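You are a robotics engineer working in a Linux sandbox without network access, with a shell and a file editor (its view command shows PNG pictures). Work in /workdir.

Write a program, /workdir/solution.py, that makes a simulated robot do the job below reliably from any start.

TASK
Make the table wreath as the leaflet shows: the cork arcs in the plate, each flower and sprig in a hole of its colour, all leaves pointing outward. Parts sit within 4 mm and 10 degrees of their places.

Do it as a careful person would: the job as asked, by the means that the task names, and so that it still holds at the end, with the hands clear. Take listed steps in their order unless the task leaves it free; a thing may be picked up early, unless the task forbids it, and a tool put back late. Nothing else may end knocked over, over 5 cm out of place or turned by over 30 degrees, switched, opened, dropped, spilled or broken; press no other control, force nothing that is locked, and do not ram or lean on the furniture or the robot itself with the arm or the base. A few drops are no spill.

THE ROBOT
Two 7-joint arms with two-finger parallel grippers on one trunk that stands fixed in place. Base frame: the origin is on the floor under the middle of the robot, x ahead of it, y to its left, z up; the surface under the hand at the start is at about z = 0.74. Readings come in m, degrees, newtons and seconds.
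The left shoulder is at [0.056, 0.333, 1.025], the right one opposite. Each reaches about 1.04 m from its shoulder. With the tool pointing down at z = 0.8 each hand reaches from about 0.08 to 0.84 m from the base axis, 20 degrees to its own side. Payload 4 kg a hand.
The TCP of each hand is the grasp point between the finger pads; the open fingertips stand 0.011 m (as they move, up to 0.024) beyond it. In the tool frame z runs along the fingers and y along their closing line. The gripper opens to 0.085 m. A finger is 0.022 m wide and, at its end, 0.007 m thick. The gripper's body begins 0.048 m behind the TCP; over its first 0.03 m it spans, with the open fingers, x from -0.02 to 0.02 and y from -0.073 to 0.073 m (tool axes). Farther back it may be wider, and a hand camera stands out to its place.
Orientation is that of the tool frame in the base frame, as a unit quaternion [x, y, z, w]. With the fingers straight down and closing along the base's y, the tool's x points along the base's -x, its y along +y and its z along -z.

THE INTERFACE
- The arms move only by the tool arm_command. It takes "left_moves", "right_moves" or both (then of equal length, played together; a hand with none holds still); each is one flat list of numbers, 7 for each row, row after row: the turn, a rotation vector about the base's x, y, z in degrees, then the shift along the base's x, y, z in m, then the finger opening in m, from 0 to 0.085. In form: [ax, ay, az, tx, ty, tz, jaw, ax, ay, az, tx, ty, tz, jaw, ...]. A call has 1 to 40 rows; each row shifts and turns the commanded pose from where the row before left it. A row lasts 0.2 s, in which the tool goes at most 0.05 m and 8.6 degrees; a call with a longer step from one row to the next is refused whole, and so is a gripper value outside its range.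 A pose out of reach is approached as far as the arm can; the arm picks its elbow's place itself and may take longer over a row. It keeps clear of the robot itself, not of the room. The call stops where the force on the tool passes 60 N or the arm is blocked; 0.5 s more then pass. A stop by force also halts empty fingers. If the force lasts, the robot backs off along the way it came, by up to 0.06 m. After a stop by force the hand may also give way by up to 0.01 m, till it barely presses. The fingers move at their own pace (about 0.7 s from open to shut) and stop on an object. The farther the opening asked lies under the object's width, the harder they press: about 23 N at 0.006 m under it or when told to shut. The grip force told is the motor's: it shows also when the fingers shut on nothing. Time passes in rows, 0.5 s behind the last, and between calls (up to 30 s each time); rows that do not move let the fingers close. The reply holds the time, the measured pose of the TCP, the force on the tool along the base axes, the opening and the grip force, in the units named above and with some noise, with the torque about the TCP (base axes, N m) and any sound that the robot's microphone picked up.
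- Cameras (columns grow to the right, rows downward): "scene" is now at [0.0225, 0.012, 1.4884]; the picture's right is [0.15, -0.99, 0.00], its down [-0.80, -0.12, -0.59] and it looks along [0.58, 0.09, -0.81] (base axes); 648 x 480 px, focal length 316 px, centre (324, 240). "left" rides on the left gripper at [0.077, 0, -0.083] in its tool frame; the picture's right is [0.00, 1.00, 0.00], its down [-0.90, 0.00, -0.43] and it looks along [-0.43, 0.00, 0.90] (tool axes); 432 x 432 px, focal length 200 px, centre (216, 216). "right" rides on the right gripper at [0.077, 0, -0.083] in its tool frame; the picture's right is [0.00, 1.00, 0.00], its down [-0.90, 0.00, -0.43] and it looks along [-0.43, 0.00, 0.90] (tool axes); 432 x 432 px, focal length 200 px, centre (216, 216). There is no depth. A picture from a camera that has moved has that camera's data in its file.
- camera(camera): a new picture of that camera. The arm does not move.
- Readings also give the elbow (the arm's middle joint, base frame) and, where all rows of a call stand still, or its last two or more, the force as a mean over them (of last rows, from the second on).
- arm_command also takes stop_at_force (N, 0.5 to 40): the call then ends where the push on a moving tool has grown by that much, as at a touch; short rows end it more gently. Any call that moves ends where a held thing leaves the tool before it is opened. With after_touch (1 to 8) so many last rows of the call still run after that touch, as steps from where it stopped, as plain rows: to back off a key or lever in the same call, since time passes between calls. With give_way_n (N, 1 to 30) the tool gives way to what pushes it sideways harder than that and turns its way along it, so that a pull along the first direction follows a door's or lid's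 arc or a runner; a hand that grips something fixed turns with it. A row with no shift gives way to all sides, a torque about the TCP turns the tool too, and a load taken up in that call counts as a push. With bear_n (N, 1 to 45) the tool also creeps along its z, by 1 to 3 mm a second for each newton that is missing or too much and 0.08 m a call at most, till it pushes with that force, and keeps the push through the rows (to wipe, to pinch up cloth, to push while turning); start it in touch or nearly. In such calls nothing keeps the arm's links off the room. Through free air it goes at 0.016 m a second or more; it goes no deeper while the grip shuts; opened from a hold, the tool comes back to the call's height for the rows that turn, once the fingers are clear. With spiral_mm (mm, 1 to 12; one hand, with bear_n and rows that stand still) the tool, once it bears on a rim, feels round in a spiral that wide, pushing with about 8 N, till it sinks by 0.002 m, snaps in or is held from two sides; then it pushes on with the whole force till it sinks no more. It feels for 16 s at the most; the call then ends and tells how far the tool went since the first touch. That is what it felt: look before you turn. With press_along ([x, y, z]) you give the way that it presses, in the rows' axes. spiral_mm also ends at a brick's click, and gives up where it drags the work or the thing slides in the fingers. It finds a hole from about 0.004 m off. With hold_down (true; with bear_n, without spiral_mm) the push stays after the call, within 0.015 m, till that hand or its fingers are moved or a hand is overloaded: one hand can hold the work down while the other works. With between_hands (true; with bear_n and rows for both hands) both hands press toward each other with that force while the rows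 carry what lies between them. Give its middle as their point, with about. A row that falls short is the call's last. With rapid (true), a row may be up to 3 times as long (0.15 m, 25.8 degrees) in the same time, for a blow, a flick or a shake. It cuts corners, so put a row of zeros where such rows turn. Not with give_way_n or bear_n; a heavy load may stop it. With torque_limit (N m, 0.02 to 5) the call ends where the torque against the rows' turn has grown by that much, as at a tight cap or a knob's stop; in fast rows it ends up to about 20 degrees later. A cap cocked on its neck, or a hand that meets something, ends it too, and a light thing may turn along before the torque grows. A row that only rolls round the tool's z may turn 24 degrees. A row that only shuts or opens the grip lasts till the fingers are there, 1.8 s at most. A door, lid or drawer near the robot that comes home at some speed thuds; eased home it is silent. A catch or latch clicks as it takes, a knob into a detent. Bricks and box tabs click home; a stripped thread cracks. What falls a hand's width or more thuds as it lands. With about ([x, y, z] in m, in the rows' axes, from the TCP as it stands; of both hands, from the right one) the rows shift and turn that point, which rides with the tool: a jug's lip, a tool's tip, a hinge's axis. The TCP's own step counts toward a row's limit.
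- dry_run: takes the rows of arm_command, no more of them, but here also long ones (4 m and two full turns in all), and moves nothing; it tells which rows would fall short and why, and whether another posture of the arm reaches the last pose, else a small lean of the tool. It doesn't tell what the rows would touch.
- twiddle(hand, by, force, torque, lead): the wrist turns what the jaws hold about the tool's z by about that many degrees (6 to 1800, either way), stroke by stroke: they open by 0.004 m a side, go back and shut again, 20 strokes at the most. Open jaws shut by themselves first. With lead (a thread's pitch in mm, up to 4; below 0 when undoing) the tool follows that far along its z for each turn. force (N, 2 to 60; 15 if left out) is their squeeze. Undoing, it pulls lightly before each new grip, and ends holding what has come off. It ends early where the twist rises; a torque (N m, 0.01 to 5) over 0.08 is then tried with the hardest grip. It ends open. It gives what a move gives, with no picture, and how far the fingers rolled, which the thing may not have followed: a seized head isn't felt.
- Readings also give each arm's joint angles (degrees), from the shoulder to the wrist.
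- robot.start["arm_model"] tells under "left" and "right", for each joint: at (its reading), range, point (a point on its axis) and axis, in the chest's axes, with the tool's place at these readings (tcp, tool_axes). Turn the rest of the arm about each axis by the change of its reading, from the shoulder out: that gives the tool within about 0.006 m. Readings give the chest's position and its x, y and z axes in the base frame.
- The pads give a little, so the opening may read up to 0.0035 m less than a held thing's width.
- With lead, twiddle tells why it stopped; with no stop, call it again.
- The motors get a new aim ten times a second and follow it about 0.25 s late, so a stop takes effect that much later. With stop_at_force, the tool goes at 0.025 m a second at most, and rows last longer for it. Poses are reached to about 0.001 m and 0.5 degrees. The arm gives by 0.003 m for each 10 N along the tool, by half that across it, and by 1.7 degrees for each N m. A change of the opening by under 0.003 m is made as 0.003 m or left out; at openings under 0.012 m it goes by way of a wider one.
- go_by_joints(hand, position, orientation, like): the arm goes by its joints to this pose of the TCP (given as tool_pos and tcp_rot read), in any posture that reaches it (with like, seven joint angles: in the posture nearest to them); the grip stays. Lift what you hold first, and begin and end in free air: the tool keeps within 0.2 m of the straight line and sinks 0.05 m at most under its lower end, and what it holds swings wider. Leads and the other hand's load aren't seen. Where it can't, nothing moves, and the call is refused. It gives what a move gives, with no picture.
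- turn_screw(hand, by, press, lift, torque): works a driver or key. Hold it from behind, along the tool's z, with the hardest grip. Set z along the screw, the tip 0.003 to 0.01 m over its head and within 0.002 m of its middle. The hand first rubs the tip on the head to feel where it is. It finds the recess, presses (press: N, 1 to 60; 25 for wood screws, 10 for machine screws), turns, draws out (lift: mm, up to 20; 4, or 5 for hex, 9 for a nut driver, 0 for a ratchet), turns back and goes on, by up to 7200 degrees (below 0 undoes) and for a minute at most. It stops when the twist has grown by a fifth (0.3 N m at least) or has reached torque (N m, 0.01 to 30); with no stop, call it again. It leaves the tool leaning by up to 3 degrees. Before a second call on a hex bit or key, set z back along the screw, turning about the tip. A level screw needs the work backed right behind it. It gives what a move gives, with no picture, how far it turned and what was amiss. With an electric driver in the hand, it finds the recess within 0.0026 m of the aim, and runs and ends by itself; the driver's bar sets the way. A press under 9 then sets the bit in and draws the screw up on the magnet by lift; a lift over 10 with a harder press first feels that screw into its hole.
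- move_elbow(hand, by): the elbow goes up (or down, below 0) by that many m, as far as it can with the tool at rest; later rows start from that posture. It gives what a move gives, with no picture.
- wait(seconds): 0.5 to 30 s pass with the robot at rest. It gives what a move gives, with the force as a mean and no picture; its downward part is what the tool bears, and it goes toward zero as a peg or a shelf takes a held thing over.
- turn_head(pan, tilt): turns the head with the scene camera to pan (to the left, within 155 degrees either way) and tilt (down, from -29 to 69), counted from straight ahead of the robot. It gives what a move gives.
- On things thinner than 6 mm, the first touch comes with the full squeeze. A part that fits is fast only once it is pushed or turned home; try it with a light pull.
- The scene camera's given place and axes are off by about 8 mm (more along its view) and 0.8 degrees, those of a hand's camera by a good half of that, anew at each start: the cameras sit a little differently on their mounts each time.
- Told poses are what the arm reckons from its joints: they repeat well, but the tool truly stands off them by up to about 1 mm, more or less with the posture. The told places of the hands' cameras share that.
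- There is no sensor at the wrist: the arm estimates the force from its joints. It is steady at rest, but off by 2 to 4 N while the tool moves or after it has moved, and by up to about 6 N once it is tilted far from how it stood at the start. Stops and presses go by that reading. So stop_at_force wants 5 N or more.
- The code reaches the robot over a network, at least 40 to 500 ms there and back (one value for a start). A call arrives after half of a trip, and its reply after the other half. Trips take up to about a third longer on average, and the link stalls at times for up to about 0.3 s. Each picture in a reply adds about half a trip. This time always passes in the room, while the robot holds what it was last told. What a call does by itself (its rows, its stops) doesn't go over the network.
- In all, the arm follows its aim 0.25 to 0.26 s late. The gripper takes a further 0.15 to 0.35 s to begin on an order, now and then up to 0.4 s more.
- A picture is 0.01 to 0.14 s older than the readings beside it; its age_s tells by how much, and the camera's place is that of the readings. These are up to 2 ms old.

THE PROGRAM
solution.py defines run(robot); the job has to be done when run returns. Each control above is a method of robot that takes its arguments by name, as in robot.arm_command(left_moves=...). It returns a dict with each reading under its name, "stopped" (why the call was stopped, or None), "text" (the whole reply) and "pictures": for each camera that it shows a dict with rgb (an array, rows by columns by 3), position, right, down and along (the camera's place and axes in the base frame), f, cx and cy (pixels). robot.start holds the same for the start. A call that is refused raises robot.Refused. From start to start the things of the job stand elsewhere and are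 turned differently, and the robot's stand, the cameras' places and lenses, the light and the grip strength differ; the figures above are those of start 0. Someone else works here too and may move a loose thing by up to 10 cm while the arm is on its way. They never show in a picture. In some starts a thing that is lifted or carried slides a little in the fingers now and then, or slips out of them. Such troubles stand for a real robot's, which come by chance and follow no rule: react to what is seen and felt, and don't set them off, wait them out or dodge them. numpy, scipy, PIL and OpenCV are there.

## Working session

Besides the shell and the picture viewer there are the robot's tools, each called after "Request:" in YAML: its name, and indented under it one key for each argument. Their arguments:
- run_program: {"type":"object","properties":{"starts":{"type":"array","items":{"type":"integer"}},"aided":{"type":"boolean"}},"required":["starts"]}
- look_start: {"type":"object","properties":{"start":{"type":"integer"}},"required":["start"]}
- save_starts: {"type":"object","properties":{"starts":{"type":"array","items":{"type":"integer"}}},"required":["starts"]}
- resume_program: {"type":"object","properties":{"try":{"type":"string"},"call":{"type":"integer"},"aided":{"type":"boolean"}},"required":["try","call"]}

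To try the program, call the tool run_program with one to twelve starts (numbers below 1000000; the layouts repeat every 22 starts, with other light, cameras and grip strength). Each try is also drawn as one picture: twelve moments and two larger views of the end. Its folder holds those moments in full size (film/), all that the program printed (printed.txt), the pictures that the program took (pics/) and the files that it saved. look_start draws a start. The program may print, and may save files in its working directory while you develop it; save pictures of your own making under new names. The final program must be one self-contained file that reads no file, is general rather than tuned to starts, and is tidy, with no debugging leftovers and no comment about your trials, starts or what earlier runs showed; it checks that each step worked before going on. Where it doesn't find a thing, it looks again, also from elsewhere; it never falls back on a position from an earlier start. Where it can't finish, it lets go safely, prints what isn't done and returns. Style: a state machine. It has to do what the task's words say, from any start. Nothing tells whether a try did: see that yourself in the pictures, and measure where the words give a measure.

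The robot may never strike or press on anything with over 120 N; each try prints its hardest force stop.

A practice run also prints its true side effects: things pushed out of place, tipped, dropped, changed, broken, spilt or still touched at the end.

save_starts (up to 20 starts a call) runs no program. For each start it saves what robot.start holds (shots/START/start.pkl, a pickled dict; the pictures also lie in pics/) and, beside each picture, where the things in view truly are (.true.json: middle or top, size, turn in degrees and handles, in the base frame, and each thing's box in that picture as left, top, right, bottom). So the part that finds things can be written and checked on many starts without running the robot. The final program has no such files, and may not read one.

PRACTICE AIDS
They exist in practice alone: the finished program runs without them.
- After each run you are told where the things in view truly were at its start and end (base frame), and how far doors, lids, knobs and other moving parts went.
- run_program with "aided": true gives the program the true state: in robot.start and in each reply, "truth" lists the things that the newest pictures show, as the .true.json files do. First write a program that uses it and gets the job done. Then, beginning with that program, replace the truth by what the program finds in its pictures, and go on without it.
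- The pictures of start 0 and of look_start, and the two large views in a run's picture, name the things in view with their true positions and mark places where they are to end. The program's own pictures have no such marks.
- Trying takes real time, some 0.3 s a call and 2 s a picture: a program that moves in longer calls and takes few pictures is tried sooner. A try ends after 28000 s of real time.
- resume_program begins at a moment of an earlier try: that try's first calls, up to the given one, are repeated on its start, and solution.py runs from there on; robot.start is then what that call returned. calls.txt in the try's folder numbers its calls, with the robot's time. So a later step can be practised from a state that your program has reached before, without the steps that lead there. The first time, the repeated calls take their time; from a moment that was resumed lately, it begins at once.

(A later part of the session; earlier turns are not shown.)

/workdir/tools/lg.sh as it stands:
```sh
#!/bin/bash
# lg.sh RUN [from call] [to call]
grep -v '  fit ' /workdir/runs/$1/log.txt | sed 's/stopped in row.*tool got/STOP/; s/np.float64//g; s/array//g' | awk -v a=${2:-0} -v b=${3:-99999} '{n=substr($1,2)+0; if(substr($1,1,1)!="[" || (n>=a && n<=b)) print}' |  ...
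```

```bash
cd /workdir && grep -h ': \|HEARD\|STOPPED\|survey ' runs/027_start43/log.txt | cut -c1-150; echo; grep -h ': \|HEARD\|STOPPED\|survey ' runs/027_start42/log.txt | cut -c1-150
```

```text
[32 t63 r99]   survey [ 0.5417 -0.0279] -7.799999999999996 4 2 [7, 4, 4]
[104 t229 r240]   STOPPED arm_command stopped in row 6 (left hand): the held thing left the tool; the commanded pose is now the 
[104 t229 r240] fetch_arc: the thing has left the fingers
[137 t295 r313]   survey [ 0.5421 -0.0281] -7.634064740712547 2 2 [7, 4, 4]
[154 t357 r353]   STOPPED arm_command stopped in row 6 (left hand): the held thing left the tool; the commanded pose is now the 
[154 t357 r353] fetch_arc: the thing has left the fingers
[187 t427 r427]   survey [ 0.542  -0.0282] -7.568257119257738 2 2 [7, 4, 4]
[315 t748 r686]   over 2.6 stopped in row 15 (left hand): the force on the tool changed by as much as was asked; the commanded pose now lies on the ro
[365 t855 r794]   over 15.1 stopped in row 7 (left hand): the force on the tool changed by as much as was asked; the commanded pose now lies on the ro
[374 t867 r809]   examine (1, 0) sprig [0.73 0.05] [-3.4  0.6 -0.2] -1.2 6.4 TRUE [0.537, 0.095, 0.775] {'tilt': 3} twist -1.2
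[407 t933 r871]   over 0.5 stopped in row 16 (right hand): the force on the tool changed by as much as was asked; the commanded pose now lies on the r
[411 t938 r876]   examine (3, 0) sprig [0.71 0.01] [1.6 0.4 0. ] 0.2 2.4 TRUE [0.552, -0.149, 0.775] {'tilt': 3} twist 1.8
[437 t999 r922]   over -0.1 stopped in row 16 (right hand): the force on the tool changed by as much as was asked; the commanded pose now lies on the 
[455 t1039 r946]   STOPPED arm_command stopped in row 6 (right hand): the held thing left the tool; the commanded pose is now the
[455 t1039 r946] fetch_part: the thing has left the fingers
[488 t1105 r998]   survey [ 0.5424 -0.027 ] -7.7058821754445495 0 2 [3, 4, 4]
[533 t1217 r1078]   examine (1, 2) sprig [0.72 0.06] [-2.7 -1.7 -0. ] 1.3 6.7 TRUE [0.45, 0.054, 0.776] {'tilt': 3} twist 0.8
[592 t1354 r1173] fetch_part: the sprig does not lie as it seemed to
[604 t1390 r1193] fetch_part: the sprig does not lie as it seemed to
[651 t1511 r1274]   over 0.1 stopped in row 16 (left hand): the force on the tool changed by as much as was asked; the commanded pose now lies on the 
[661 t1544 r1293] fetch_part: the sprig is not where it was
[661 t1544 r1293] fetch_part: no loose sprig is known
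[692 t1616 r1350]   survey [ 0.5427 -0.0267] -7.632283651693407 0 2 [0, 4, 4]
[700 t1670 r1376] fetch_part: the sprig is not where it was
[700 t1670 r1376] fetch_part: no loose sprig is known
[731 t1744 r1442]   survey [ 0.5426 -0.0266] -7.590678049284862 0 2 [0, 4, 4]
[739 t1795 r1469] fetch_part: the sprig is not where it was
[739 t1795 r1469] fetch_part: no loose sprig is known
[770 t1868 r1530]   survey [ 0.5426 -0.0269] -7.623878163375996 0 2 [0, 4, 4]
[778 t1919 r1568] fetch_part: the sprig is not where it was
[778 t1919 r1568] fetch_part: no loose sprig is known
[809 t1994 r1638]   survey [ 0.5427 -0.0266] -7.64207347637736 0 2 [0, 4, 4]
[817 t2044 r1664] fetch_part: the sprig is not where it was
[817 t2044 r1664] fetch_part: no loose sprig is known
[848 t2117 r1718]   survey [ 0.5427 -0.0266] -7.5979623733059105 0 2 [1, 4, 4]
[912 t2289 r1829]   examine (1, 0) sprig [0.8  0.01] [-0.7  1.6  1.8] -1.9 3.7 TRUE [0.535, 0.096, 0.775] {'tilt': 3} twist -0.2
[912 t2289 r1829]   examine (3, 0) sprig [0.83 0.01] [-1.3 -1.3 -1. ] 0.5 1.0 TRUE [0.553, -0.149, 0.775] {'tilt': 4} twist 1.8
[912 t2289 r1830]   examine (1, 2) sprig [0.73 0.01] [-1.  -0.2 -0.6] -0.3 0.9 TRUE [0.45, 0.054, 0.776] {'tilt': 3} twist 0.8
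[943 t2360 r1893]   over -0.5 stopped in row 16 (left hand): the force on the tool changed by as much as was asked; the commanded pose now lies on the
[947 t2365 r1896]   examine (0, 1) rose [0.89 0.01] [-0.1 -0.6 -0.3] 0.0 0.0 TRUE [0.629, 0.015, 0.778] {'tilt': 0}
[981 t2427 r1943]   examine (1, 1) rose [0.88 0.01] [0.3 0.1 0.2] 0.0 0.0 TRUE [0.501, 0.058, 0.778] {'tilt': 0}
[1058 t2600 r2066]   examine (3, 1) rose [0.86 0.01] [0.1 0.4 0.1] 0.0 0.0 TRUE [0.585, -0.11, 0.778] {'tilt': 0}
[1093 t2678 r2119]   over 19.6 stopped in row 6 (left hand): the force on the tool changed by as much as was asked; the commanded pose now lies on the
[1100 t2686 r2128]   over 2.4 stopped in row 15 (left hand): the force on the tool changed by as much as was asked; the commanded pose now lies on the
[1109 t2702 r2137]   examine (0, 3) buttercup [0.86 0.01] [-1.   0.1  0.5] 0.0 0.0 TRUE [0.574, 0.062, 0.778] {'tilt': 0}
[1125 t2734 r2158]   STOPPED go_by_joints stopped (left hand): the held thing left the tool; the commanded pose is now the measured 
[1125 t2734 r2158] trying another way: the left arm found no way
[1134 t2755 r2167] inspect: the thing has left the fingers
[1168 t2825 r2221]   survey [ 0.5425 -0.0267] -6.966533324261967 0 2 [0, 0, 3]
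[1216 t2944 r2314]   examine (3, 3) buttercup [0.86 0.01] [ 0.6 -0.1 -0.1] 0.0 0.0 TRUE [0.633, -0.056, 0.778] {'tilt': 0}
[1252 t3027 r2387]   examine (1, 3) buttercup [0.87 0.  ] [ 0.6 -0.1  0. ] 0.0 0.0 TRUE [0.453, 0.003, 0.778] {'tilt': 0}
[1288 t3094 r2448]   examine (2, 3) buttercup [0.77 0.01] [-0.4 -0.2  0.1] 0.0 0.0 TRUE [0.512, -0.115, 0.778] {'tilt': 0}
[1301 t3129 r2471]   examine (1, 0) sprig [0.79 0.01] [0.6 2.1 1.6] -2.3 3.8 TRUE [0.534, 0.096, 0.775] {'tilt': 3} twist -0.2
[1301 t3129 r2472]   examine (3, 0) sprig [0.83 0.  ] [-2.4 -0.9  0.3] 0.8 2.3 TRUE [0.553, -0.149, 0.775] {'tilt': 4} twist 2.8
[1301 t3129 r2472]   examine (1, 2) sprig [0.73 0.01] [-0.3  1.5  0.7] -0.1 3.4 TRUE [0.449, 0.054, 0.775] {'tilt': 3} twist 1.8
[1301 t3129 r2473]   examine (0, 1) rose [0.92 0.  ] [ 1.5 -1.4 -3.4] 0.0 0.0 TRUE [0.628, 0.015, 0.778] {'tilt': 0}
[1301 t3129 r2474]   examine (1, 1) rose [0.89 0.  ] [ 1.4  0.5 -0.5] 0.0 0.0 TRUE [0.501, 0.058, 0.778] {'tilt': 0}
[1301 t3129 r2474]   examine (2, 1) rose [0.9  0.01] [-0.9  0.7 -3. ] 0.0 0.0 TRUE [0.458, -0.067, 0.778] {'tilt': 0}
[1301 t3129 r2474]   examine (3, 1) rose [0.97 0.  ] [-0.9 -2.8 -5.3] 0.0 0.0 TRUE [0.585, -0.11, 0.778] {'tilt': 0}
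[1301 t3129 r2474]   examine (0, 3) buttercup [0.89 0.  ] [-0.3 -2.1  0.4] 0.0 0.0 TRUE [0.574, 0.062, 0.778] {'tilt': 0}
[1301 t3129 r2474]   examine (3, 3) buttercup [0.89 0.  ] [-1.2 -0.7 -1. ] 0.0 0.0 TRUE [0.633, -0.056, 0.778] {'tilt': 0}
[1301 t3129 r2475]   examine (1, 3) buttercup [0.9 0. ] [ 0.3  1.2 -2.8] 0.0 0.0 TRUE [0.453, 0.003, 0.778] {'tilt': 0}
[1301 t3129 r2475]   examine (2, 3) buttercup [0.89 0.  ] [ 0.2  2.1 -0.6] 0.0 0.0 TRUE [0.512, -0.115, 0.778] {'tilt': 0}
[1302 t3137 r2477] END {'go_by_joints': (462, 1238), 'camera': (414, 240), 'arm_command': (426, 534)} cpu 423

[32 t58 r104]   survey [0.4859 0.0354] -4.0 4 2 [8, 4, 4]
[109 t242 r261] check_arc: the arc does not sit in its place
[140 t307 r341]   survey [0.4852 0.0363] -4.6950108478571915 1 2 [8, 4, 4]
[219 t526 r517]   examine (2, 2) sprig [0.83 0.03] [-1.5  2.  -1.4] 3.9 9.0 TRUE [0.407, -0.06, 0.775] {'tilt': 3} twist -0.2
[263 t614 r608]   examine (1, 0) sprig [0.72 0.01] [-0.9  0.7  0.3] -0.2 3.1 TRUE [0.473, 0.158, 0.776] {'tilt': 3} twist -0.2
[281 t669 r658] HEARD: thud
[281 t669 r658]   STOPPED go_by_joints stopped (right hand): the held thing left the tool; the commanded pose is now the measured
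[281 t669 r658] hand_over: the right arm found no way
[314 t733 r741]   survey [0.4863 0.0363] -5.203527825476914 0 2 [6, 4, 4]
[358 t861 r860]   over -0.1 stopped in row 16 (left hand): the force on the tool changed by as much as was asked; the commanded pose now lies on the r
[467 t1091 r1035] plant: the sprig has slid in the fingers
[485 t1129 r1067]   over -0.2 stopped in row 16 (left hand): the force on the tool changed by as much as was asked; the commanded pose now lies on the
[489 t1134 r1070]   examine (1, 2) sprig [0.68 0.02] [2.7 2.2 0. ] 1.5 8.4 TRUE [0.39, 0.112, 0.775] {'tilt': 3} twist 1.8
[519 t1200 r1118]   over -0.0 stopped in row 16 (right hand): the force on the tool changed by as much as was asked; the commanded pose now lies on th
[584 t1351 r1215]   examine (2, 2) sprig [0.74 0.01] [ 0.8 -0.8 -0.2] 0.6 1.7 TRUE [0.409, -0.06, 0.775] {'tilt': 3} twist 0.8
[584 t1351 r1216]   examine (1, 0) sprig [0.74 0.01] [0.8 2.  1.2] 1.1 3.9 TRUE [0.473, 0.159, 0.775] {'tilt': 3} twist 0.8
[584 t1351 r1217]   examine (1, 2) sprig [0.71 0.01] [0.9 1.4 0.6] 3.1 4.3 TRUE [0.39, 0.112, 0.775] {'tilt': 3} twist 1.8
[622 t1434 r1279]   examine (3, 1) rose [0.85 0.02] [-0.1 -0.4  0.2] 0.0 0.0 TRUE [0.532, -0.046, 0.778] {'tilt': 0}
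[653 t1500 r1326]   over -0.8 stopped in row 16 (left hand): the force on the tool changed by as much as was asked; the commanded pose now lies on the
[657 t1505 r1330]   examine (0, 1) rose [0.89 0.01] [-0.6 -0.6  0. ] 0.0 0.0 TRUE [0.57, 0.08, 0.778] {'tilt': 0}
[688 t1564 r1375]   examine (1, 1) rose [0.86 0.01] [-0.5 -0.3 -0.3] 0.0 0.0 TRUE [0.442, 0.118, 0.778] {'tilt': 0}
[723 t1628 r1437]   examine (2, 1) rose [0.88 0.01] [-0.8 -0.3 -0. ] 0.0 0.0 TRUE [0.404, -0.01, 0.778] {'tilt': 0}
[739 t1661 r1467] trying another way: no clear way for the left hand
[742 t1666 r1472] trying another way: no clear way for the left hand
[745 t1669 r1474] trying another way: no clear way for the left hand
[745 t1669 r1474] trying another way: no clear way for the left hand
[745 t1669 r1474] inspect: the left hand can't get there
[750 t1683 r1486] trying another way: no clear way for the left hand
[753 t1687 r1488] trying another way: no clear way for the left hand
[756 t1690 r1491] trying another way: no clear way for the left hand
[756 t1690 r1491] trying another way: no clear way for the left hand
[756 t1690 r1491] inspect: the left hand can't get there
[770 t1730 r1536] plant: the buttercup has slid in the fingers
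[793 t1779 r1595]   examine (2, 3) buttercup [0.87 0.01] [ 1.7  2.3 -0.1] 0.0 0.0 TRUE [0.46, -0.054, 0.778] {'tilt': 0}
[832 t1861 r1664]   examine (0, 3) buttercup [0.87 0.  ] [-1.3 -1.7  0.1] 0.0 0.0 TRUE [0.514, 0.126, 0.778] {'tilt': 0}
[863 t1927 r1715]   examine (1, 3) buttercup [0.87 0.  ] [-0.7 -0.1 -0.1] 0.0 0.0 TRUE [0.397, 0.061, 0.778] {'tilt': 0}
[895 t1987 r1766]   examine (3, 3) buttercup [0.86 0.01] [-1.1  0.  -0.1] 0.0 0.0 TRUE [0.577, 0.01, 0.778] {'tilt': 0}
[908 t2015 r1782]   examine (2, 2) sprig [0.73 0.01] [-1.2 -0.5  0.2] 0.1 2.6 TRUE [0.409, -0.06, 0.775] {'tilt': 3} twist 0.8
[908 t2015 r1783]   examine (1, 0) sprig [0.74 0.01] [-0.1  2.7  0.7] 1.2 3.1 TRUE [0.472, 0.158, 0.775] {'tilt': 4} twist 1.8
[908 t2015 r1784]   examine (1, 2) sprig [0.7  0.02] [1.1 2.3 1.6] 2.6 5.3 TRUE [0.39, 0.111, 0.775] {'tilt': 4} twist 2.8
[908 t2015 r1785]   examine (3, 1) rose [0.91 0.  ] [0.9 2.4 1.5] 0.0 0.0 TRUE [0.532, -0.046, 0.778] {'tilt': 0}
[908 t2015 r1785]   examine (0, 1) rose [0.91 0.  ] [ 1.2 -2.8  0.2] 0.0 0.0 TRUE [0.57, 0.08, 0.778] {'tilt': 0}
[908 t2015 r1785]   examine (1, 1) rose [0.9 0. ] [2.1 0.7 1. ] 0.0 0.0 TRUE [0.442, 0.117, 0.778] {'tilt': 0}
[908 t2015 r1785]   examine (2, 1) rose [0.9 0. ] [0.7 0.4 2.3] 0.0 0.0 TRUE [0.403, -0.009, 0.778] {'tilt': 0}
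[908 t2015 r1786]   examine (2, 3) buttercup [0.88 0.  ] [-0.1  2.1 -0.4] 0.0 0.0 TRUE [0.46, -0.054, 0.778] {'tilt': 0}
[908 t2015 r1786]   examine (0, 3) buttercup [0.82 0.  ] [ 0.4 -0.6  1.3] 0.0 0.0 TRUE [0.514, 0.126, 0.778] {'tilt': 0}
[908 t2015 r1786]   examine (1, 3) buttercup [0.86 0.  ] [ 2.2  0.6 -1.4] 0.0 0.0 TRUE [0.397, 0.061, 0.778] {'tilt': 0}
[908 t2015 r1786]   examine (3, 3) buttercup [0.85 0.  ] [1.4 0.6 1.1] 0.0 0.0 TRUE [0.577, 0.01, 0.778] {'tilt': 0}
[909 t2024 r1790] END {'go_by_joints': (303, 874), 'camera': (272, 154), 'arm_command': (334, 456)} cpu 259
```

```bash
cd /workdir && cat src/a_head.py src/c_vision.py src/f_world.py
```

```text
"""Make the table wreath: cork arcs into the plate, then sprigs, roses and buttercups into their holes.

Lengths are in m and angles in degrees.  A pose is a 4 x 4 matrix.  A part's frame has its origin at the tip of the
stem, z up the stem and x along the leaf.
"""
import itertools
from collections import Counter, namedtuple

import cv2
import numpy as np
from scipy.optimize import least_squares
from scipy.spatial import cKDTree
from scipy.spatial.distance import cdist
from scipy.spatial.transform import Rotation

MM = 0.001
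HANDS = ("left", "right")
OTHER = {"left": "right", "right": "left"}
SIDE = {"left": 1.0, "right": -1.0}
X, Y, Z = np.eye(3)
DOWN = np.diag([-1.0, 1.0, -1.0])
OPEN = 0.085
TABLE = 0.74


class Setback(Exception):
    """A step did not work out; the state machine decides how to go on."""


# ---------------------------------------------------------------- geometry

def unit(v):
    v = np.asarray(v, float)
    return v / np.maximum(np.linalg.norm(v, axis=-1, keepdims=True), 1e-12)


def length(v):
    return np.linalg.norm(v, axis=-1)


def turn(axis, degrees):
    return Rotation.from_rotvec(unit(axis) * np.radians(degrees)).as_matrix()


def pose(place=(0, 0, 0), axes=np.eye(3)):
    T = np.eye(4)
    T[:3, :3], T[:3, 3] = axes, place
    return T


def inverse(T):
    return pose(-T[:3, :3].T @ T[:3, 3], T[:3, :3].T)


def apply(T, points):
    return np.asarray(points) @ T[:3, :3].T + T[:3, 3]


def shifted(T, by):
    return pose(T[:3, 3] + by, T[:3, :3])


def frame(z, y):
    """Axes with the given z, and y as near to the given one as can be."""
    z = unit(z)
    x = unit(np.cross(y, z))
    return np.stack([x, np.cross(z, x), z], axis=1)


def angle_between(a, b):
    return float(np.degrees(np.arccos(np.clip(unit(a) @ unit(b), -1, 1))))


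def bearing(v):
    return float(np.degrees(np.arctan2(v[1], v[0])))


def heading(degrees):
    a = np.radians(degrees)
    return np.stack([np.cos(a), np.sin(a), np.zeros_like(a)], axis=-1)


def wrap(degrees, period=360.0):
    return (degrees + period / 2) % period - period / 2


def difference(A, B):
    """The shift and the turn (a rotation vector in degrees) that take pose A to pose B."""
    return B[:3, 3] - A[:3, 3], np.degrees(Rotation.from_matrix(B[:3, :3] @ A[:3, :3].T).as_rotvec())


def blend(A, B, share):
    shift, spin = difference(A, B)
    return pose(A[:3, 3] + share * shift, Rotation.from_rotvec(np.radians(spin) * share).as_matrix() @ A[:3, :3])


# ---------------------------------------------------------------- pictures

TABLE_TINT = np.array([1.217, 1.0, 0.684])


def colour_scores(rgb):
    """For each colour of the job a picture that is positive where a pixel has that colour."""
    R, G, B = np.moveaxis(rgb, -1, 0)
    return {
        "green": np.minimum(G - (0.84 + 0.0008 * G) * R - 1, 0.7 * (0.78 * G - B - 1.5)),
        "yellow": np.minimum.reduce([0.36 * G - B - 2, R - 1.08 * G, 1.55 * G - R, G - 36]),
        "pink": np.maximum(np.minimum(R - 1.45 * G - 5, 2 * (B - 0.90 * G - 1)),
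                           np.minimum(R - 1.95 * G - 8, 2 * (B - 0.68 * G - 1))),
        "white": np.minimum.reduce([B - 0.80 * G, 1.17 * G - R, 0.3 * (G - 85)]),
        "plate": np.minimum.reduce([R - 1.32 * G, 0.88 * G - B, B - 0.36 * G, R - 25]),
    }


class View:
    """A picture with the pose of its camera (x to the right, y down, z along the view)."""

    def __init__(self, camera, picture, gain):
        self.camera, self.f = camera, picture["f"]
        self.centre = np.array([picture["cx"], picture["cy"]]) - 0.5
        axes = Rotation.from_matrix(np.stack([picture["right"], picture["down"], picture["along"]], 1))
        self.pose = self.told = pose(picture["position"], axes.as_matrix())
        self.joints = None
        self.rgb = picture["rgb"].astype(np.float32) * np.float32(gain)
        self.blocked = np.zeros(self.rgb.shape[:2], np.uint8)
        self.scores = colour_scores(cv2.GaussianBlur(self.rgb, (0, 0), 0.6))

    @property
    def eye(self):
        return self.pose[:3, 3]

    def project(self, points):
        """Pixels and depths of points."""
        local = (np.asarray(points) - self.eye) @ self.pose[:3, :3]
        depth = np.maximum(local[..., 2], MM)
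        return self.centre + self.f * local[..., :2] / depth[..., None], depth

    def on_level(self, pixels, z):
        """Where the rays through pixels meet the height z."""
        flat = (np.asarray(pixels, float) - self.centre) / self.f
        rays = np.concatenate([flat, np.ones_like(flat[..., :1])], -1) @ self.pose[:3, :3].T
        return self.eye + rays * (z - self.eye[2]) / np.minimum(rays[..., 2:], -1e-3)

    def sample(self, image, points, outside=0.0):
        return sample(image, self.project(points)[0], outside)

    def sees(self, points):
        return self.sample(self.blocked, points, outside=1) == 0

    def block(self, points):
        """Marks the outline of these points as hidden."""
        pixels, depth = self.project(points)
        if depth.max() > 5 * MM:
            cv2.fillConvexPoly(self.blocked, cv2.convexHull(np.clip(pixels, -2e4, 2e4).astype(np.int32)), 1)

    def blank(self, balls):
        """Takes the colours of a thing out of the picture, and marks it as hidden."""
        ahead = balls[self.project(balls[:, :3])[1] > 0.02, :3]
        if len(ahead):
            outline = np.zeros_like(self.blocked)
            pixels = self.project(ahead[:, None] + 6 * MM * CORNERS)[0].reshape(-1, 2)
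            cv2.fillConvexPoly(outline, cv2.convexHull(np.clip(pixels, -2e4, 2e4).astype(np.int32)), 1)
            self.blocked |= outline
            for score in self.scores.values():
                score[outline > 0] = -9


def sample(image, pixels, outside=0.0):
    """An image's values between its pixels."""
    flat = np.clip(pixels, -1e4, 1e4).astype(np.float32).reshape(-1, 2)
    grid = np.concatenate([flat, np.zeros((-len(flat) % 256, 2), np.float32)]).reshape(-1, 256, 2)
    values = cv2.remap(image, grid, None, cv2.INTER_LINEAR, borderValue=(outside,) * 3)
    return values.reshape(-1, *image.shape[2:])[:len(flat)].reshape(pixels.shape[:-1] + image.shape[2:])


def level_grid(xs, ys, z):
    return np.stack(np.broadcast_arrays(np.asarray(xs)[:, None], np.asarray(ys)[None, :], z), -1)


def white_balance(view):
    """The gains that give the table its known tint."""
    top = level_grid(np.linspace(0.3, 0.7, 60), np.linspace(-0.35, 0.45, 120), TABLE).reshape(-1, 3)
    seen = view.sample(view.rgb, top[view.sees(top)]) + 1
    wood = seen[(seen[:, 1] > np.percentile(seen[:, 1], 35)) & (seen[:, 2] < 0.92 * seen[:, 0])]
    return TABLE_TINT / np.median(wood / wood[:, 1:2], 0)


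def find_edges(view, image, points, outward, reach, step):
    """How far outward from the points the image falls most steeply, and by how much it falls there."""
    offsets = np.arange(-reach, reach + step / 2, step)
    along = points[:, None] + offsets[:, None] * outward[:, None]
    profile = view.sample(image, along)
    fall = cv2.GaussianBlur(profile[:, :-4] - profile[:, 4:], (5, 1), 0)
    rows, peak = np.arange(len(points)), fall[:, 1:-1].argmax(1) + 1
    before, top, after = (fall[rows, peak + k] for k in (-1, 0, 1))
    between = np.clip(0.5 * (after - before) / np.maximum(2 * top - before - after, 1e-6), -1, 1)
    return offsets[peak + 2] + step * between, top * view.sees(along).all(1)


def fit_circle(offsets, outward, usable, slack, stiffness=0.5):
    """The shift and growth of a circle that explain its edge offsets, and the edges that agree."""
    design = np.column_stack([outward[:, :2], np.ones(len(outward))])
    weight = usable.astype(float)
    for scale in (4, 3, 2, 1.5, 1, 1):
        normal = design.T * weight @ design + np.diag([0.05, 0.05, stiffness])
        fit = np.linalg.solve(normal, design.T @ (weight * offsets))
        miss = np.abs(offsets - design @ fit)
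        weight = usable / (1 + (miss / (scale * slack)) ** 2) ** 2
    return np.append(fit[:2], 0), fit[2], usable & (miss < 1.5 * slack)


RING_RADIUS = {"green": 7.9 * MM, "pink": 8.55 * MM, "yellow": 8.3 * MM}
RING_CONTRAST = {"green": (-1.0, 0.8, 0.0), "pink": (0.3, -1.0, 0.9), "yellow": (0.0, 0.8, -1.0)}


def measure_ring(view, colour, guess, axes=np.eye(3)):
    """The middle of the coloured ring round a hole along the z of `axes`, or None where it does not show well."""
    image = view.rgb @ np.float32(RING_CONTRAST[colour])
    spokes, middle = heading(np.arange(0, 360, 7.5)), np.array(guess, float)
    outward = spokes @ axes.T
    pixel = length(middle - view.eye) / view.f
    for reach in (5 * MM, 3 * MM, 2.5 * MM):
        offsets, fall = find_edges(view, image, middle + RING_RADIUS[colour] * outward, outward,
                                   reach + pixel, 0.35 * pixel)
        shift, growth, good = fit_circle(offsets, spokes, fall > max(5.0, 0.3 * np.median(fall)), 0.4 * pixel)
        middle += axes @ shift
    round_enough = good.mean() > 0.55 and length(spokes[good].mean(0)) < 0.5
    return middle if round_enough and abs(growth) < 0.7 * MM + 0.3 * pixel else None

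# ---------------------------------------------------------------- what is known about the table

HOLE_DEPTH = 0.0183


class Bench:
    """The things on the table, as last seen.  A hole is named by its quarter of the plate and its number on the arc."""

    def __init__(self):
        self.plate = None
        self.leaflet = np.zeros((0, 4))
        self.racks, self.loose_arcs, self.seated_arcs = [], [], {}
        self.loose_parts, self.leads, self.planted = [], [], {}
        self.relief = self.sure_relief = None

    def slot(self, number):
        """The pose of an arc that sits in that quarter of the plate."""
        return self.plate @ flat_pose((0, 0, 0), 45 + 90 * number)

    def holes(self, kind):
        return [(slot, k) for slot in self.seated_arcs for k, colour in enumerate(HOLE_COLOURS) if colour == kind.hole]

    def free_holes(self, kind):
        return [hole for hole in self.holes(kind) if hole not in self.planted]

    def mouth(self, hole):
        return apply(self.seated_arcs[hole[0]], HOLES[hole[1]])

    def seat(self, hole):
        """The pose of a part that is home in the hole, with its leaf outward."""
        return flat_pose(self.mouth(hole) - HOLE_DEPTH * Z, bearing(self.mouth(hole) - self.plate[:3, 3]))

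    def is_planted(self, kind, crown):
        return any(part.kind is kind and length((part.middle - crown)[:2]) < 0.016 and crown[2] > CORK_TOP
                   for part in self.planted.values())

    def stands_proud(self, hole):
        part = self.planted[hole]
        return part.pose[2, 3] - self.seat(hole)[2, 3] > (3 if part.kind.leafy else 7) * MM

    def twist(self, hole):
        """By how much the leaf of the part in the hole is turned from pointing outward."""
        part = self.planted[hole]
        return part.kind.leafy * abs(wrap(bearing(part.pose[:3, 0]) - bearing(self.seat(hole)[:3, 0])))

    def shift_arc(self, slot, by):
        """Follows an arc that has shifted within the play that it has in the plate."""
        self.seated_arcs[slot] = shifted(self.seated_arcs[slot], by)
        self.planted.update({hole: Part(part.kind, shifted(part.pose, by))
                             for hole, part in self.planted.items() if hole[0] == slot})

    def move_plate(self, plate):
        """Takes the plate's new pose, and moves what is in it along."""
        move = np.eye(4) if self.plate is None else plate @ inverse(self.plate)
        self.plate = plate
        self.seated_arcs = {slot: move @ arc for slot, arc in self.seated_arcs.items()}
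        self.planted = {hole: Part(part.kind, move @ part.pose) for hole, part in self.planted.items()}
        self.draw_relief()

    def ring_offsets(self, views):
        """For the empty holes whose rings show: by how much they lie off their places."""
        offsets = {}
        for kind in KINDS:
            for hole in self.free_holes(kind):
                mouth = self.mouth(hole)
                rings = [measure_ring(view, kind.hole, mouth) for view in views if view.sees(mouth)]
                rings = [ring for ring in rings if ring is not None]
                if rings:
                    offsets[hole] = np.median(rings, 0) - mouth
        return offsets

    def hole_offset(self, view, hole):
        """By how much the hole lies off its place, by its own ring or else by those near it; None where none shows."""
        offsets = self.ring_offsets([view])
        near = [offset for other, offset in offsets.items() if length(self.mouth(other) - self.mouth(hole)) < 0.08]
        print("  rings", hole, len(offsets), len(near), None if hole not in offsets else (offsets[hole][:2] / MM).round(1), near and (np.median(near, 0)[:2] / MM).round(1))  # DEV
        return offsets.get(hole, np.median(near, 0) if near else None)

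    def locate_plate(self, views):
        """Finds the plate by its outline, and its turn by the dividers or by the colours round the wreath."""
        guesses = ([] if self.plate is None else [self.plate[:3, 3]]) + [spot_plate(views)]
        fits = [fit_plate_middle(views, guess) for guess in guesses if guess is not None]
        middle, support = max(fits, key=lambda fit: fit[1], default=(None, 0))
        if support < 35 - len(self.planted):
            raise Setback("the plate is not to be seen")
        before = 0.0 if self.plate is None else bearing(self.plate[:3, 0])
        if not self.seated_arcs:
            yaw = fit_plate_yaw(views, middle)
        else:
            yaw = before if length((middle - self.plate[:3, 3])[:2]) < 4 * MM else self.wreath_yaw(views, middle)
        if yaw is None:
            raise Setback("the plate's turn is not to be seen")
        self.move_plate(flat_pose((*middle[:2], CORK_TOP), before + wrap(yaw - before, 90)))
        offsets = self.ring_offsets(views)
        if len(offsets) >= 2:
            places = np.array([self.mouth(hole) for hole in offsets] + [self.plate[:3, 3]] * 4)
            self.move_plate(fit_flat_pose(places, places + [*offsets.values(), *np.zeros((4, 3))]) @ self.plate)

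    def wreath_yaw(self, views, middle):
        yaws, score = bearing(self.plate[:3, 0]) + np.arange(-45, 45, 0.5), 0
        for kind in (ROSE, BUTTERCUP):
            images = [cv2.GaussianBlur(np.float32(view.scores[kind.colour] > 0), (0, 0), 4) for view in views]
            local = np.array([apply(inverse(self.plate), self.planted[hole].middle if hole in self.planted
                                    else self.mouth(hole)) for hole in self.holes(kind)])
            places = np.array([apply(flat_pose((*middle[:2], CORK_TOP), yaw), local) for yaw in yaws])
            score = score + mosaic(views, images, places)[0].mean(1)
        return yaws[score.argmax()] if score.max() > 0.1 else None

    def locate_arcs(self, views):
        """Finds the arcs that are not yet known to be seated."""
        self.loose_arcs = []
        for arc in arcs_through_rings(views, list(self.seated_arcs.values())):
            slot = next((slot for slot in range(4) if self.sits_in(arc, slot)), None)
            if slot is None:
                self.loose_arcs.append(arc)
            else:
                self.seated_arcs[slot] = self.slot(slot)

    def sits_in(self, arc, slot):
        return length(apply(arc, HOLES) - apply(self.slot(slot), HOLES)).max() < 3 * MM

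    def locate_parts(self, views, middle, half):
        """Replaces what is known of the loose parts within `half` of `middle` by what the views show."""
        xs, ys = (np.arange(middle[k] - half[k] - 0.012, middle[k] + half[k] + 0.012, 4 * MM) for k in (0, 1))
        least_evidence = 0.45 if max(half) > 0.1 else 0.28
        found = [part for kind in KINDS for part in find_parts(views, kind, self, xs, ys, least_evidence)]
        kept = [part for part in self.loose_parts if (np.abs(part.middle - middle)[:2] > half).any()
                and all(length(part.middle - new.middle) > 0.018 for new in found)]
        self.loose_parts = kept + found

    def find_leads(self, views):
        """Notes where the views show the colour of a kind though no known part lies there."""
        grid = level_grid(np.arange(*SEARCH_X, 4 * MM), self.plate[1, 3] + np.arange(-0.55, 0.55, 4 * MM), TABLE + 0.02)
        unexplained = length((grid - self.plate[:3, 3])[..., :2]) > PLATE_RADIUS + 0.04
        for part in self.loose_parts:
            unexplained &= length((grid - part.centre)[..., :2]) > 0.04
        self.leads = []
        for kind in KINDS:
            images = [cv2.GaussianBlur(np.float32(view.scores[kind.hole] > 0), (0, 0), 4) for view in views]
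            mean, count = mosaic(views, images, grid)
            score = mean * (count >= 2) * unexplained
            while score.max() > 0.47:
                place = grid.reshape(-1, 3)[score.argmax()]
                print("  lead", kind.name, place.round(3), score.max().round(2))  # DEV
                self.leads.append(Part(kind, pose(place - kind.middle)))
                score[length(grid - place) < 0.05] = 0

    def draw_relief(self):
        """Maps the heights of the hard things, millimetre by millimetre."""
        origin = np.array([SEARCH_X[0], SEARCH_Y[0]])
        self.relief = np.full(np.round(np.diff([SEARCH_X, SEARCH_Y])[:, 0] / MM).astype(int), TABLE, np.float32)
        bend = heading(np.linspace(-ARC_HALF_ANGLE, ARC_HALF_ANGLE, 16))
        strips = np.stack([ARC_OUTER * bend[:-1], ARC_OUTER * bend[1:], ARC_INNER * bend[1:], ARC_INNER * bend[:-1]], 1)
        shapes = [(apply(self.plate, PLATE_RADIUS * heading(np.arange(0, 360, 6.0))), PLATE_TOP)]
        shapes += [(apply(rack.pose, np.append(rack.half, 0) * CORNERS[[0, 2, 6, 4]]), RACK_TOP) for rack in self.racks]
        shapes += [(strip, strip[:, 2].max()) for T in [*self.loose_arcs, *self.seated_arcs.values()]
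                   for strip in apply(T, strips)]
        for outline, top in sorted(shapes, key=lambda shape: shape[1]):
            cv2.fillPoly(self.relief, [np.round((outline[:, :2] - origin) / MM)[:, ::-1].astype(np.int32)], float(top))
        self.sure_relief = cv2.erode(self.relief, np.ones((9, 9), np.uint8))

    def height(self, points, sure=False):
        """The height of what is hard under the points; where it has to be `sure`, edges are not counted."""
        cells = np.round((points[..., :2] - (SEARCH_X[0], SEARCH_Y[0])) / MM).astype(int)
        cells = np.clip(cells, 0, np.array(self.relief.shape) - 1)
        return (self.sure_relief if sure else self.relief)[cells[..., 0], cells[..., 1]]

    def footing(self, poses, points, balls):
        """For parts with their balls at these points: how far they are sunk in, and how far they are afloat."""
        bottoms = points[..., 2] - balls[:, 3]
        in_hole = (poses[..., 2, 2:3] > 0.9) & (balls[:, 2] < HOLE_DEPTH + MM)
        sunk = (np.where(in_hole, TABLE, self.height(points, sure=True)) - bottoms).max(-1)
        afloat = (bottoms - self.height(points)).min(-1)
        return np.maximum(sunk - 3 * MM, 0), np.maximum(afloat - 6 * MM, 0)

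    def hides(self, points, eye):
        """Whether a hard thing stands between the points and the eye."""
        rays = (eye - points) / (eye - points)[..., 2:]
        hidden = np.zeros(points.shape[:-1], bool)
        for z in (TABLE + 0.012, TABLE + 0.023, CORK_TOP - MM):
            hidden |= (points[..., 2] < z) & (self.height(points + rays * (z - points[..., 2:])) > z)
        return hidden

    def obstacles(self, near, but=None):
        """Balls for all that stands near a place, but for one part or arc."""
        span = np.sinh(np.linspace(-2, 2, 91)) * 0.042
        tops = level_grid(near[0] + span, near[1] + span, 0.0).reshape(-1, 3)
        tops[:, 2] = self.height(tops)
        if any(arc is but for arc in self.loose_arcs):
            local = apply(inverse(but), tops)
            within = np.abs(length(local[:, :2]) - ARC_MIDDLE[0]) < (ARC_OUTER - ARC_INNER) / 2 + 2 * MM
            tops = tops[~(within & (local[:, 0] > 0.9 * np.abs(local[:, 1])))]
        balls = [np.pad(tops[tops[:, 2] > TABLE + MM], ((0, 0), (0, 1))), self.leaflet]
        balls += [part.balls + (0, 0, 0, MM) for part in [*self.loose_parts, *self.planted.values()]
                  if part is not but and length(part.middle - near) < 0.2]
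        return np.concatenate(balls)
```

```bash
cd /workdir && W=190 tools/lg.sh 027_start43 440 490 | grep -v 'shift\|File\|yaws\|aside' ; echo ...; W=190 tools/lg.sh 027_start43 575 612 | grep -v 'shift\|File\|yaws\|aside'; echo ...;  W=190 tools/lg.sh 027_start43 655 870 | grep -v 'shift\|File\|yaws\|aside' | head -90
```

```text
[441 t1005 r925]   examine (3, 2) sprig [0.82 0.04] [ 0.6 -1.7  0.2] -2.6 4.3 
[441 t1005 r925] fetch_part
[446 t1016 r933]   pick right leaf -50 5.0 access [0.] [-20.  56. -30.  59.  31.  72. -24.]
[450 t1031 r941]   part sprig [ 0.6878 -0.4734  0.7485] 80 [28.8   0.48  0.34] [ 0.1  0.1 -0.3] [0.2 0.3 0.2]
[454 t1038 r945]   gripped leaf 0.0041 35.8 [-0.3 -0.1  0.4]
[455 t1039 r946]   STOPPED arm_command stopped in row 6 (right hand): the held thing left the tool; the commanded pose is now the
[455 t1039 r946] fetch_part: the thing has left the fingers
[456 t1041 r946] survey
[488 t1105 r998]   lead sprig [ 0.874 -0.285  0.76 ] 0.74
[488 t1105 r998]   lead rose [0.866 0.355 0.76 ] 0.49
[488 t1105 r998]   survey [ 0.5424 -0.027 ] -7.7058821754445495 0 2 [3, 4, 4]
[488 t1105 r998] fetch_part
...
[576 t1313 r1150]   over -0.5 None slide 0.0 lateral [ 0.5 -0.1  0.5] [0. 0. 0.]
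[578 t1316 r1151] check_planted
[580 t1318 r1153]   examine (2, 0) sprig [0.68 0.03] [ 2.7  1.2 -1.5] 4.0 5.5 
[580 t1318 r1153] fetch_part
[589 t1346 r1169]   pick right leaf -50 5.1 access [0.] [-19.  56. -30.  58.  31.  74. -24.]
[592 t1354 r1173]   part sprig [ 0.6884 -0.4725  0.7488] 79 [-29.66   0.45   0.38] [ 0.   0.1 -0.2] [-0.   0.4  0.3]
[592 t1354 r1173] fetch_part: the sprig does not lie as it seemed to
[592 t1354 r1173] fetch_part
[601 t1382 r1189]   pick right leaf -50 5.1 access [0.] [-19.  56. -29.  58.  32.  74. -25.]
[604 t1390 r1193]   part sprig [ 0.6882 -0.4726  0.7492] 79 [-37.57   0.46   0.39] [ 0.1  0.1 -0.1] [ 0.1 -0.1  0.3]
[604 t1390 r1193] fetch_part: the sprig does not lie as it seemed to
[604 t1390 r1193] fetch_part
...
[655 t1516 r1277]   examine (2, 2) sprig [0.72 0.01] [ 1.9 -2.2 -0.2] 1.7 3.4 
[655 t1516 r1277] fetch_part
[661 t1544 r1293] fetch_part: the sprig is not where it was
[661 t1544 r1293] fetch_part
[661 t1544 r1293] fetch_part: no loose sprig is known
[661 t1544 r1293] survey
[692 t1616 r1349]   lead sprig [ 0.874 -0.285  0.76 ] 0.67
[692 t1616 r1349]   lead rose [0.866 0.355 0.76 ] 0.52
[692 t1616 r1350]   survey [ 0.5427 -0.0267] -7.632283651693407 0 2 [0, 4, 4]
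[692 t1616 r1350] fetch_part
[700 t1670 r1376] fetch_part: the sprig is not where it was
[700 t1670 r1376] fetch_part
[700 t1670 r1376] fetch_part: no loose sprig is known
[700 t1670 r1376] survey
[731 t1744 r1441]   lead sprig [ 0.874 -0.285  0.76 ] 0.67
[731 t1744 r1441]   lead rose [0.866 0.355 0.76 ] 0.54
[731 t1744 r1441]   lead rose [0.39  0.467 0.76 ] 0.5
[731 t1744 r1442]   survey [ 0.5426 -0.0266] -7.590678049284862 0 2 [0, 4, 4]
[731 t1744 r1442] fetch_part
[739 t1795 r1469] fetch_part: the sprig is not where it was
[739 t1795 r1469] fetch_part
[739 t1795 r1469] fetch_part: no loose sprig is known
[739 t1795 r1469] survey
[770 t1868 r1530]   lead sprig [ 0.874 -0.285  0.76 ] 0.69
[770 t1868 r1530]   lead rose [0.862 0.359 0.76 ] 0.53
[770 t1868 r1530]   survey [ 0.5426 -0.0269] -7.623878163375996 0 2 [0, 4, 4]
[770 t1868 r1530] fetch_part
[778 t1919 r1568] fetch_part: the sprig is not where it was
[778 t1919 r1568] fetch_part
[778 t1919 r1568] fetch_part: no loose sprig is known
[778 t1919 r1568] survey
[809 t1994 r1637]   lead sprig [ 0.874 -0.285  0.76 ] 0.69
[809 t1994 r1637]   lead rose [0.866 0.355 0.76 ] 0.62
[809 t1994 r1638]   survey [ 0.5427 -0.0266] -7.64207347637736 0 2 [0, 4, 4]
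[809 t1994 r1638] fetch_part
[817 t2044 r1664] fetch_part: the sprig is not where it was
[817 t2044 r1664] fetch_part
[817 t2044 r1664] fetch_part: no loose sprig is known
[817 t2044 r1664] survey
[848 t2117 r1718]   lead rose [0.87  0.347 0.76 ] 0.48
[848 t2117 r1718]   survey [ 0.5427 -0.0266] -7.5979623733059105 0 2 [1, 4, 4]
[848 t2117 r1718] fetch_part
[858 t2168 r1744]   pick right leaf 25 10.2 access [0.6] [ 10.  74. -21.  19.  43.  76. -81.]
[862 t2180 r1749]   part sprig [ 0.899  -0.2905  0.7497] 78 [327.41   0.63   0.16] [ 0.3  0.1 -0.2] [-0.1 -1.2 -1.4]
[866 t2187 r1752]   gripped leaf 0.0035 35.5 [-0.2  0.   0.3]
[867 t2189 r1753] hand_over
[867 t2189 r1757]   handover crown -15 1.6 0.8 [  7.  54. -32.  72. -24.  56. -23.] [-33.  57. -37.  76. -24.  78. -74.]
```

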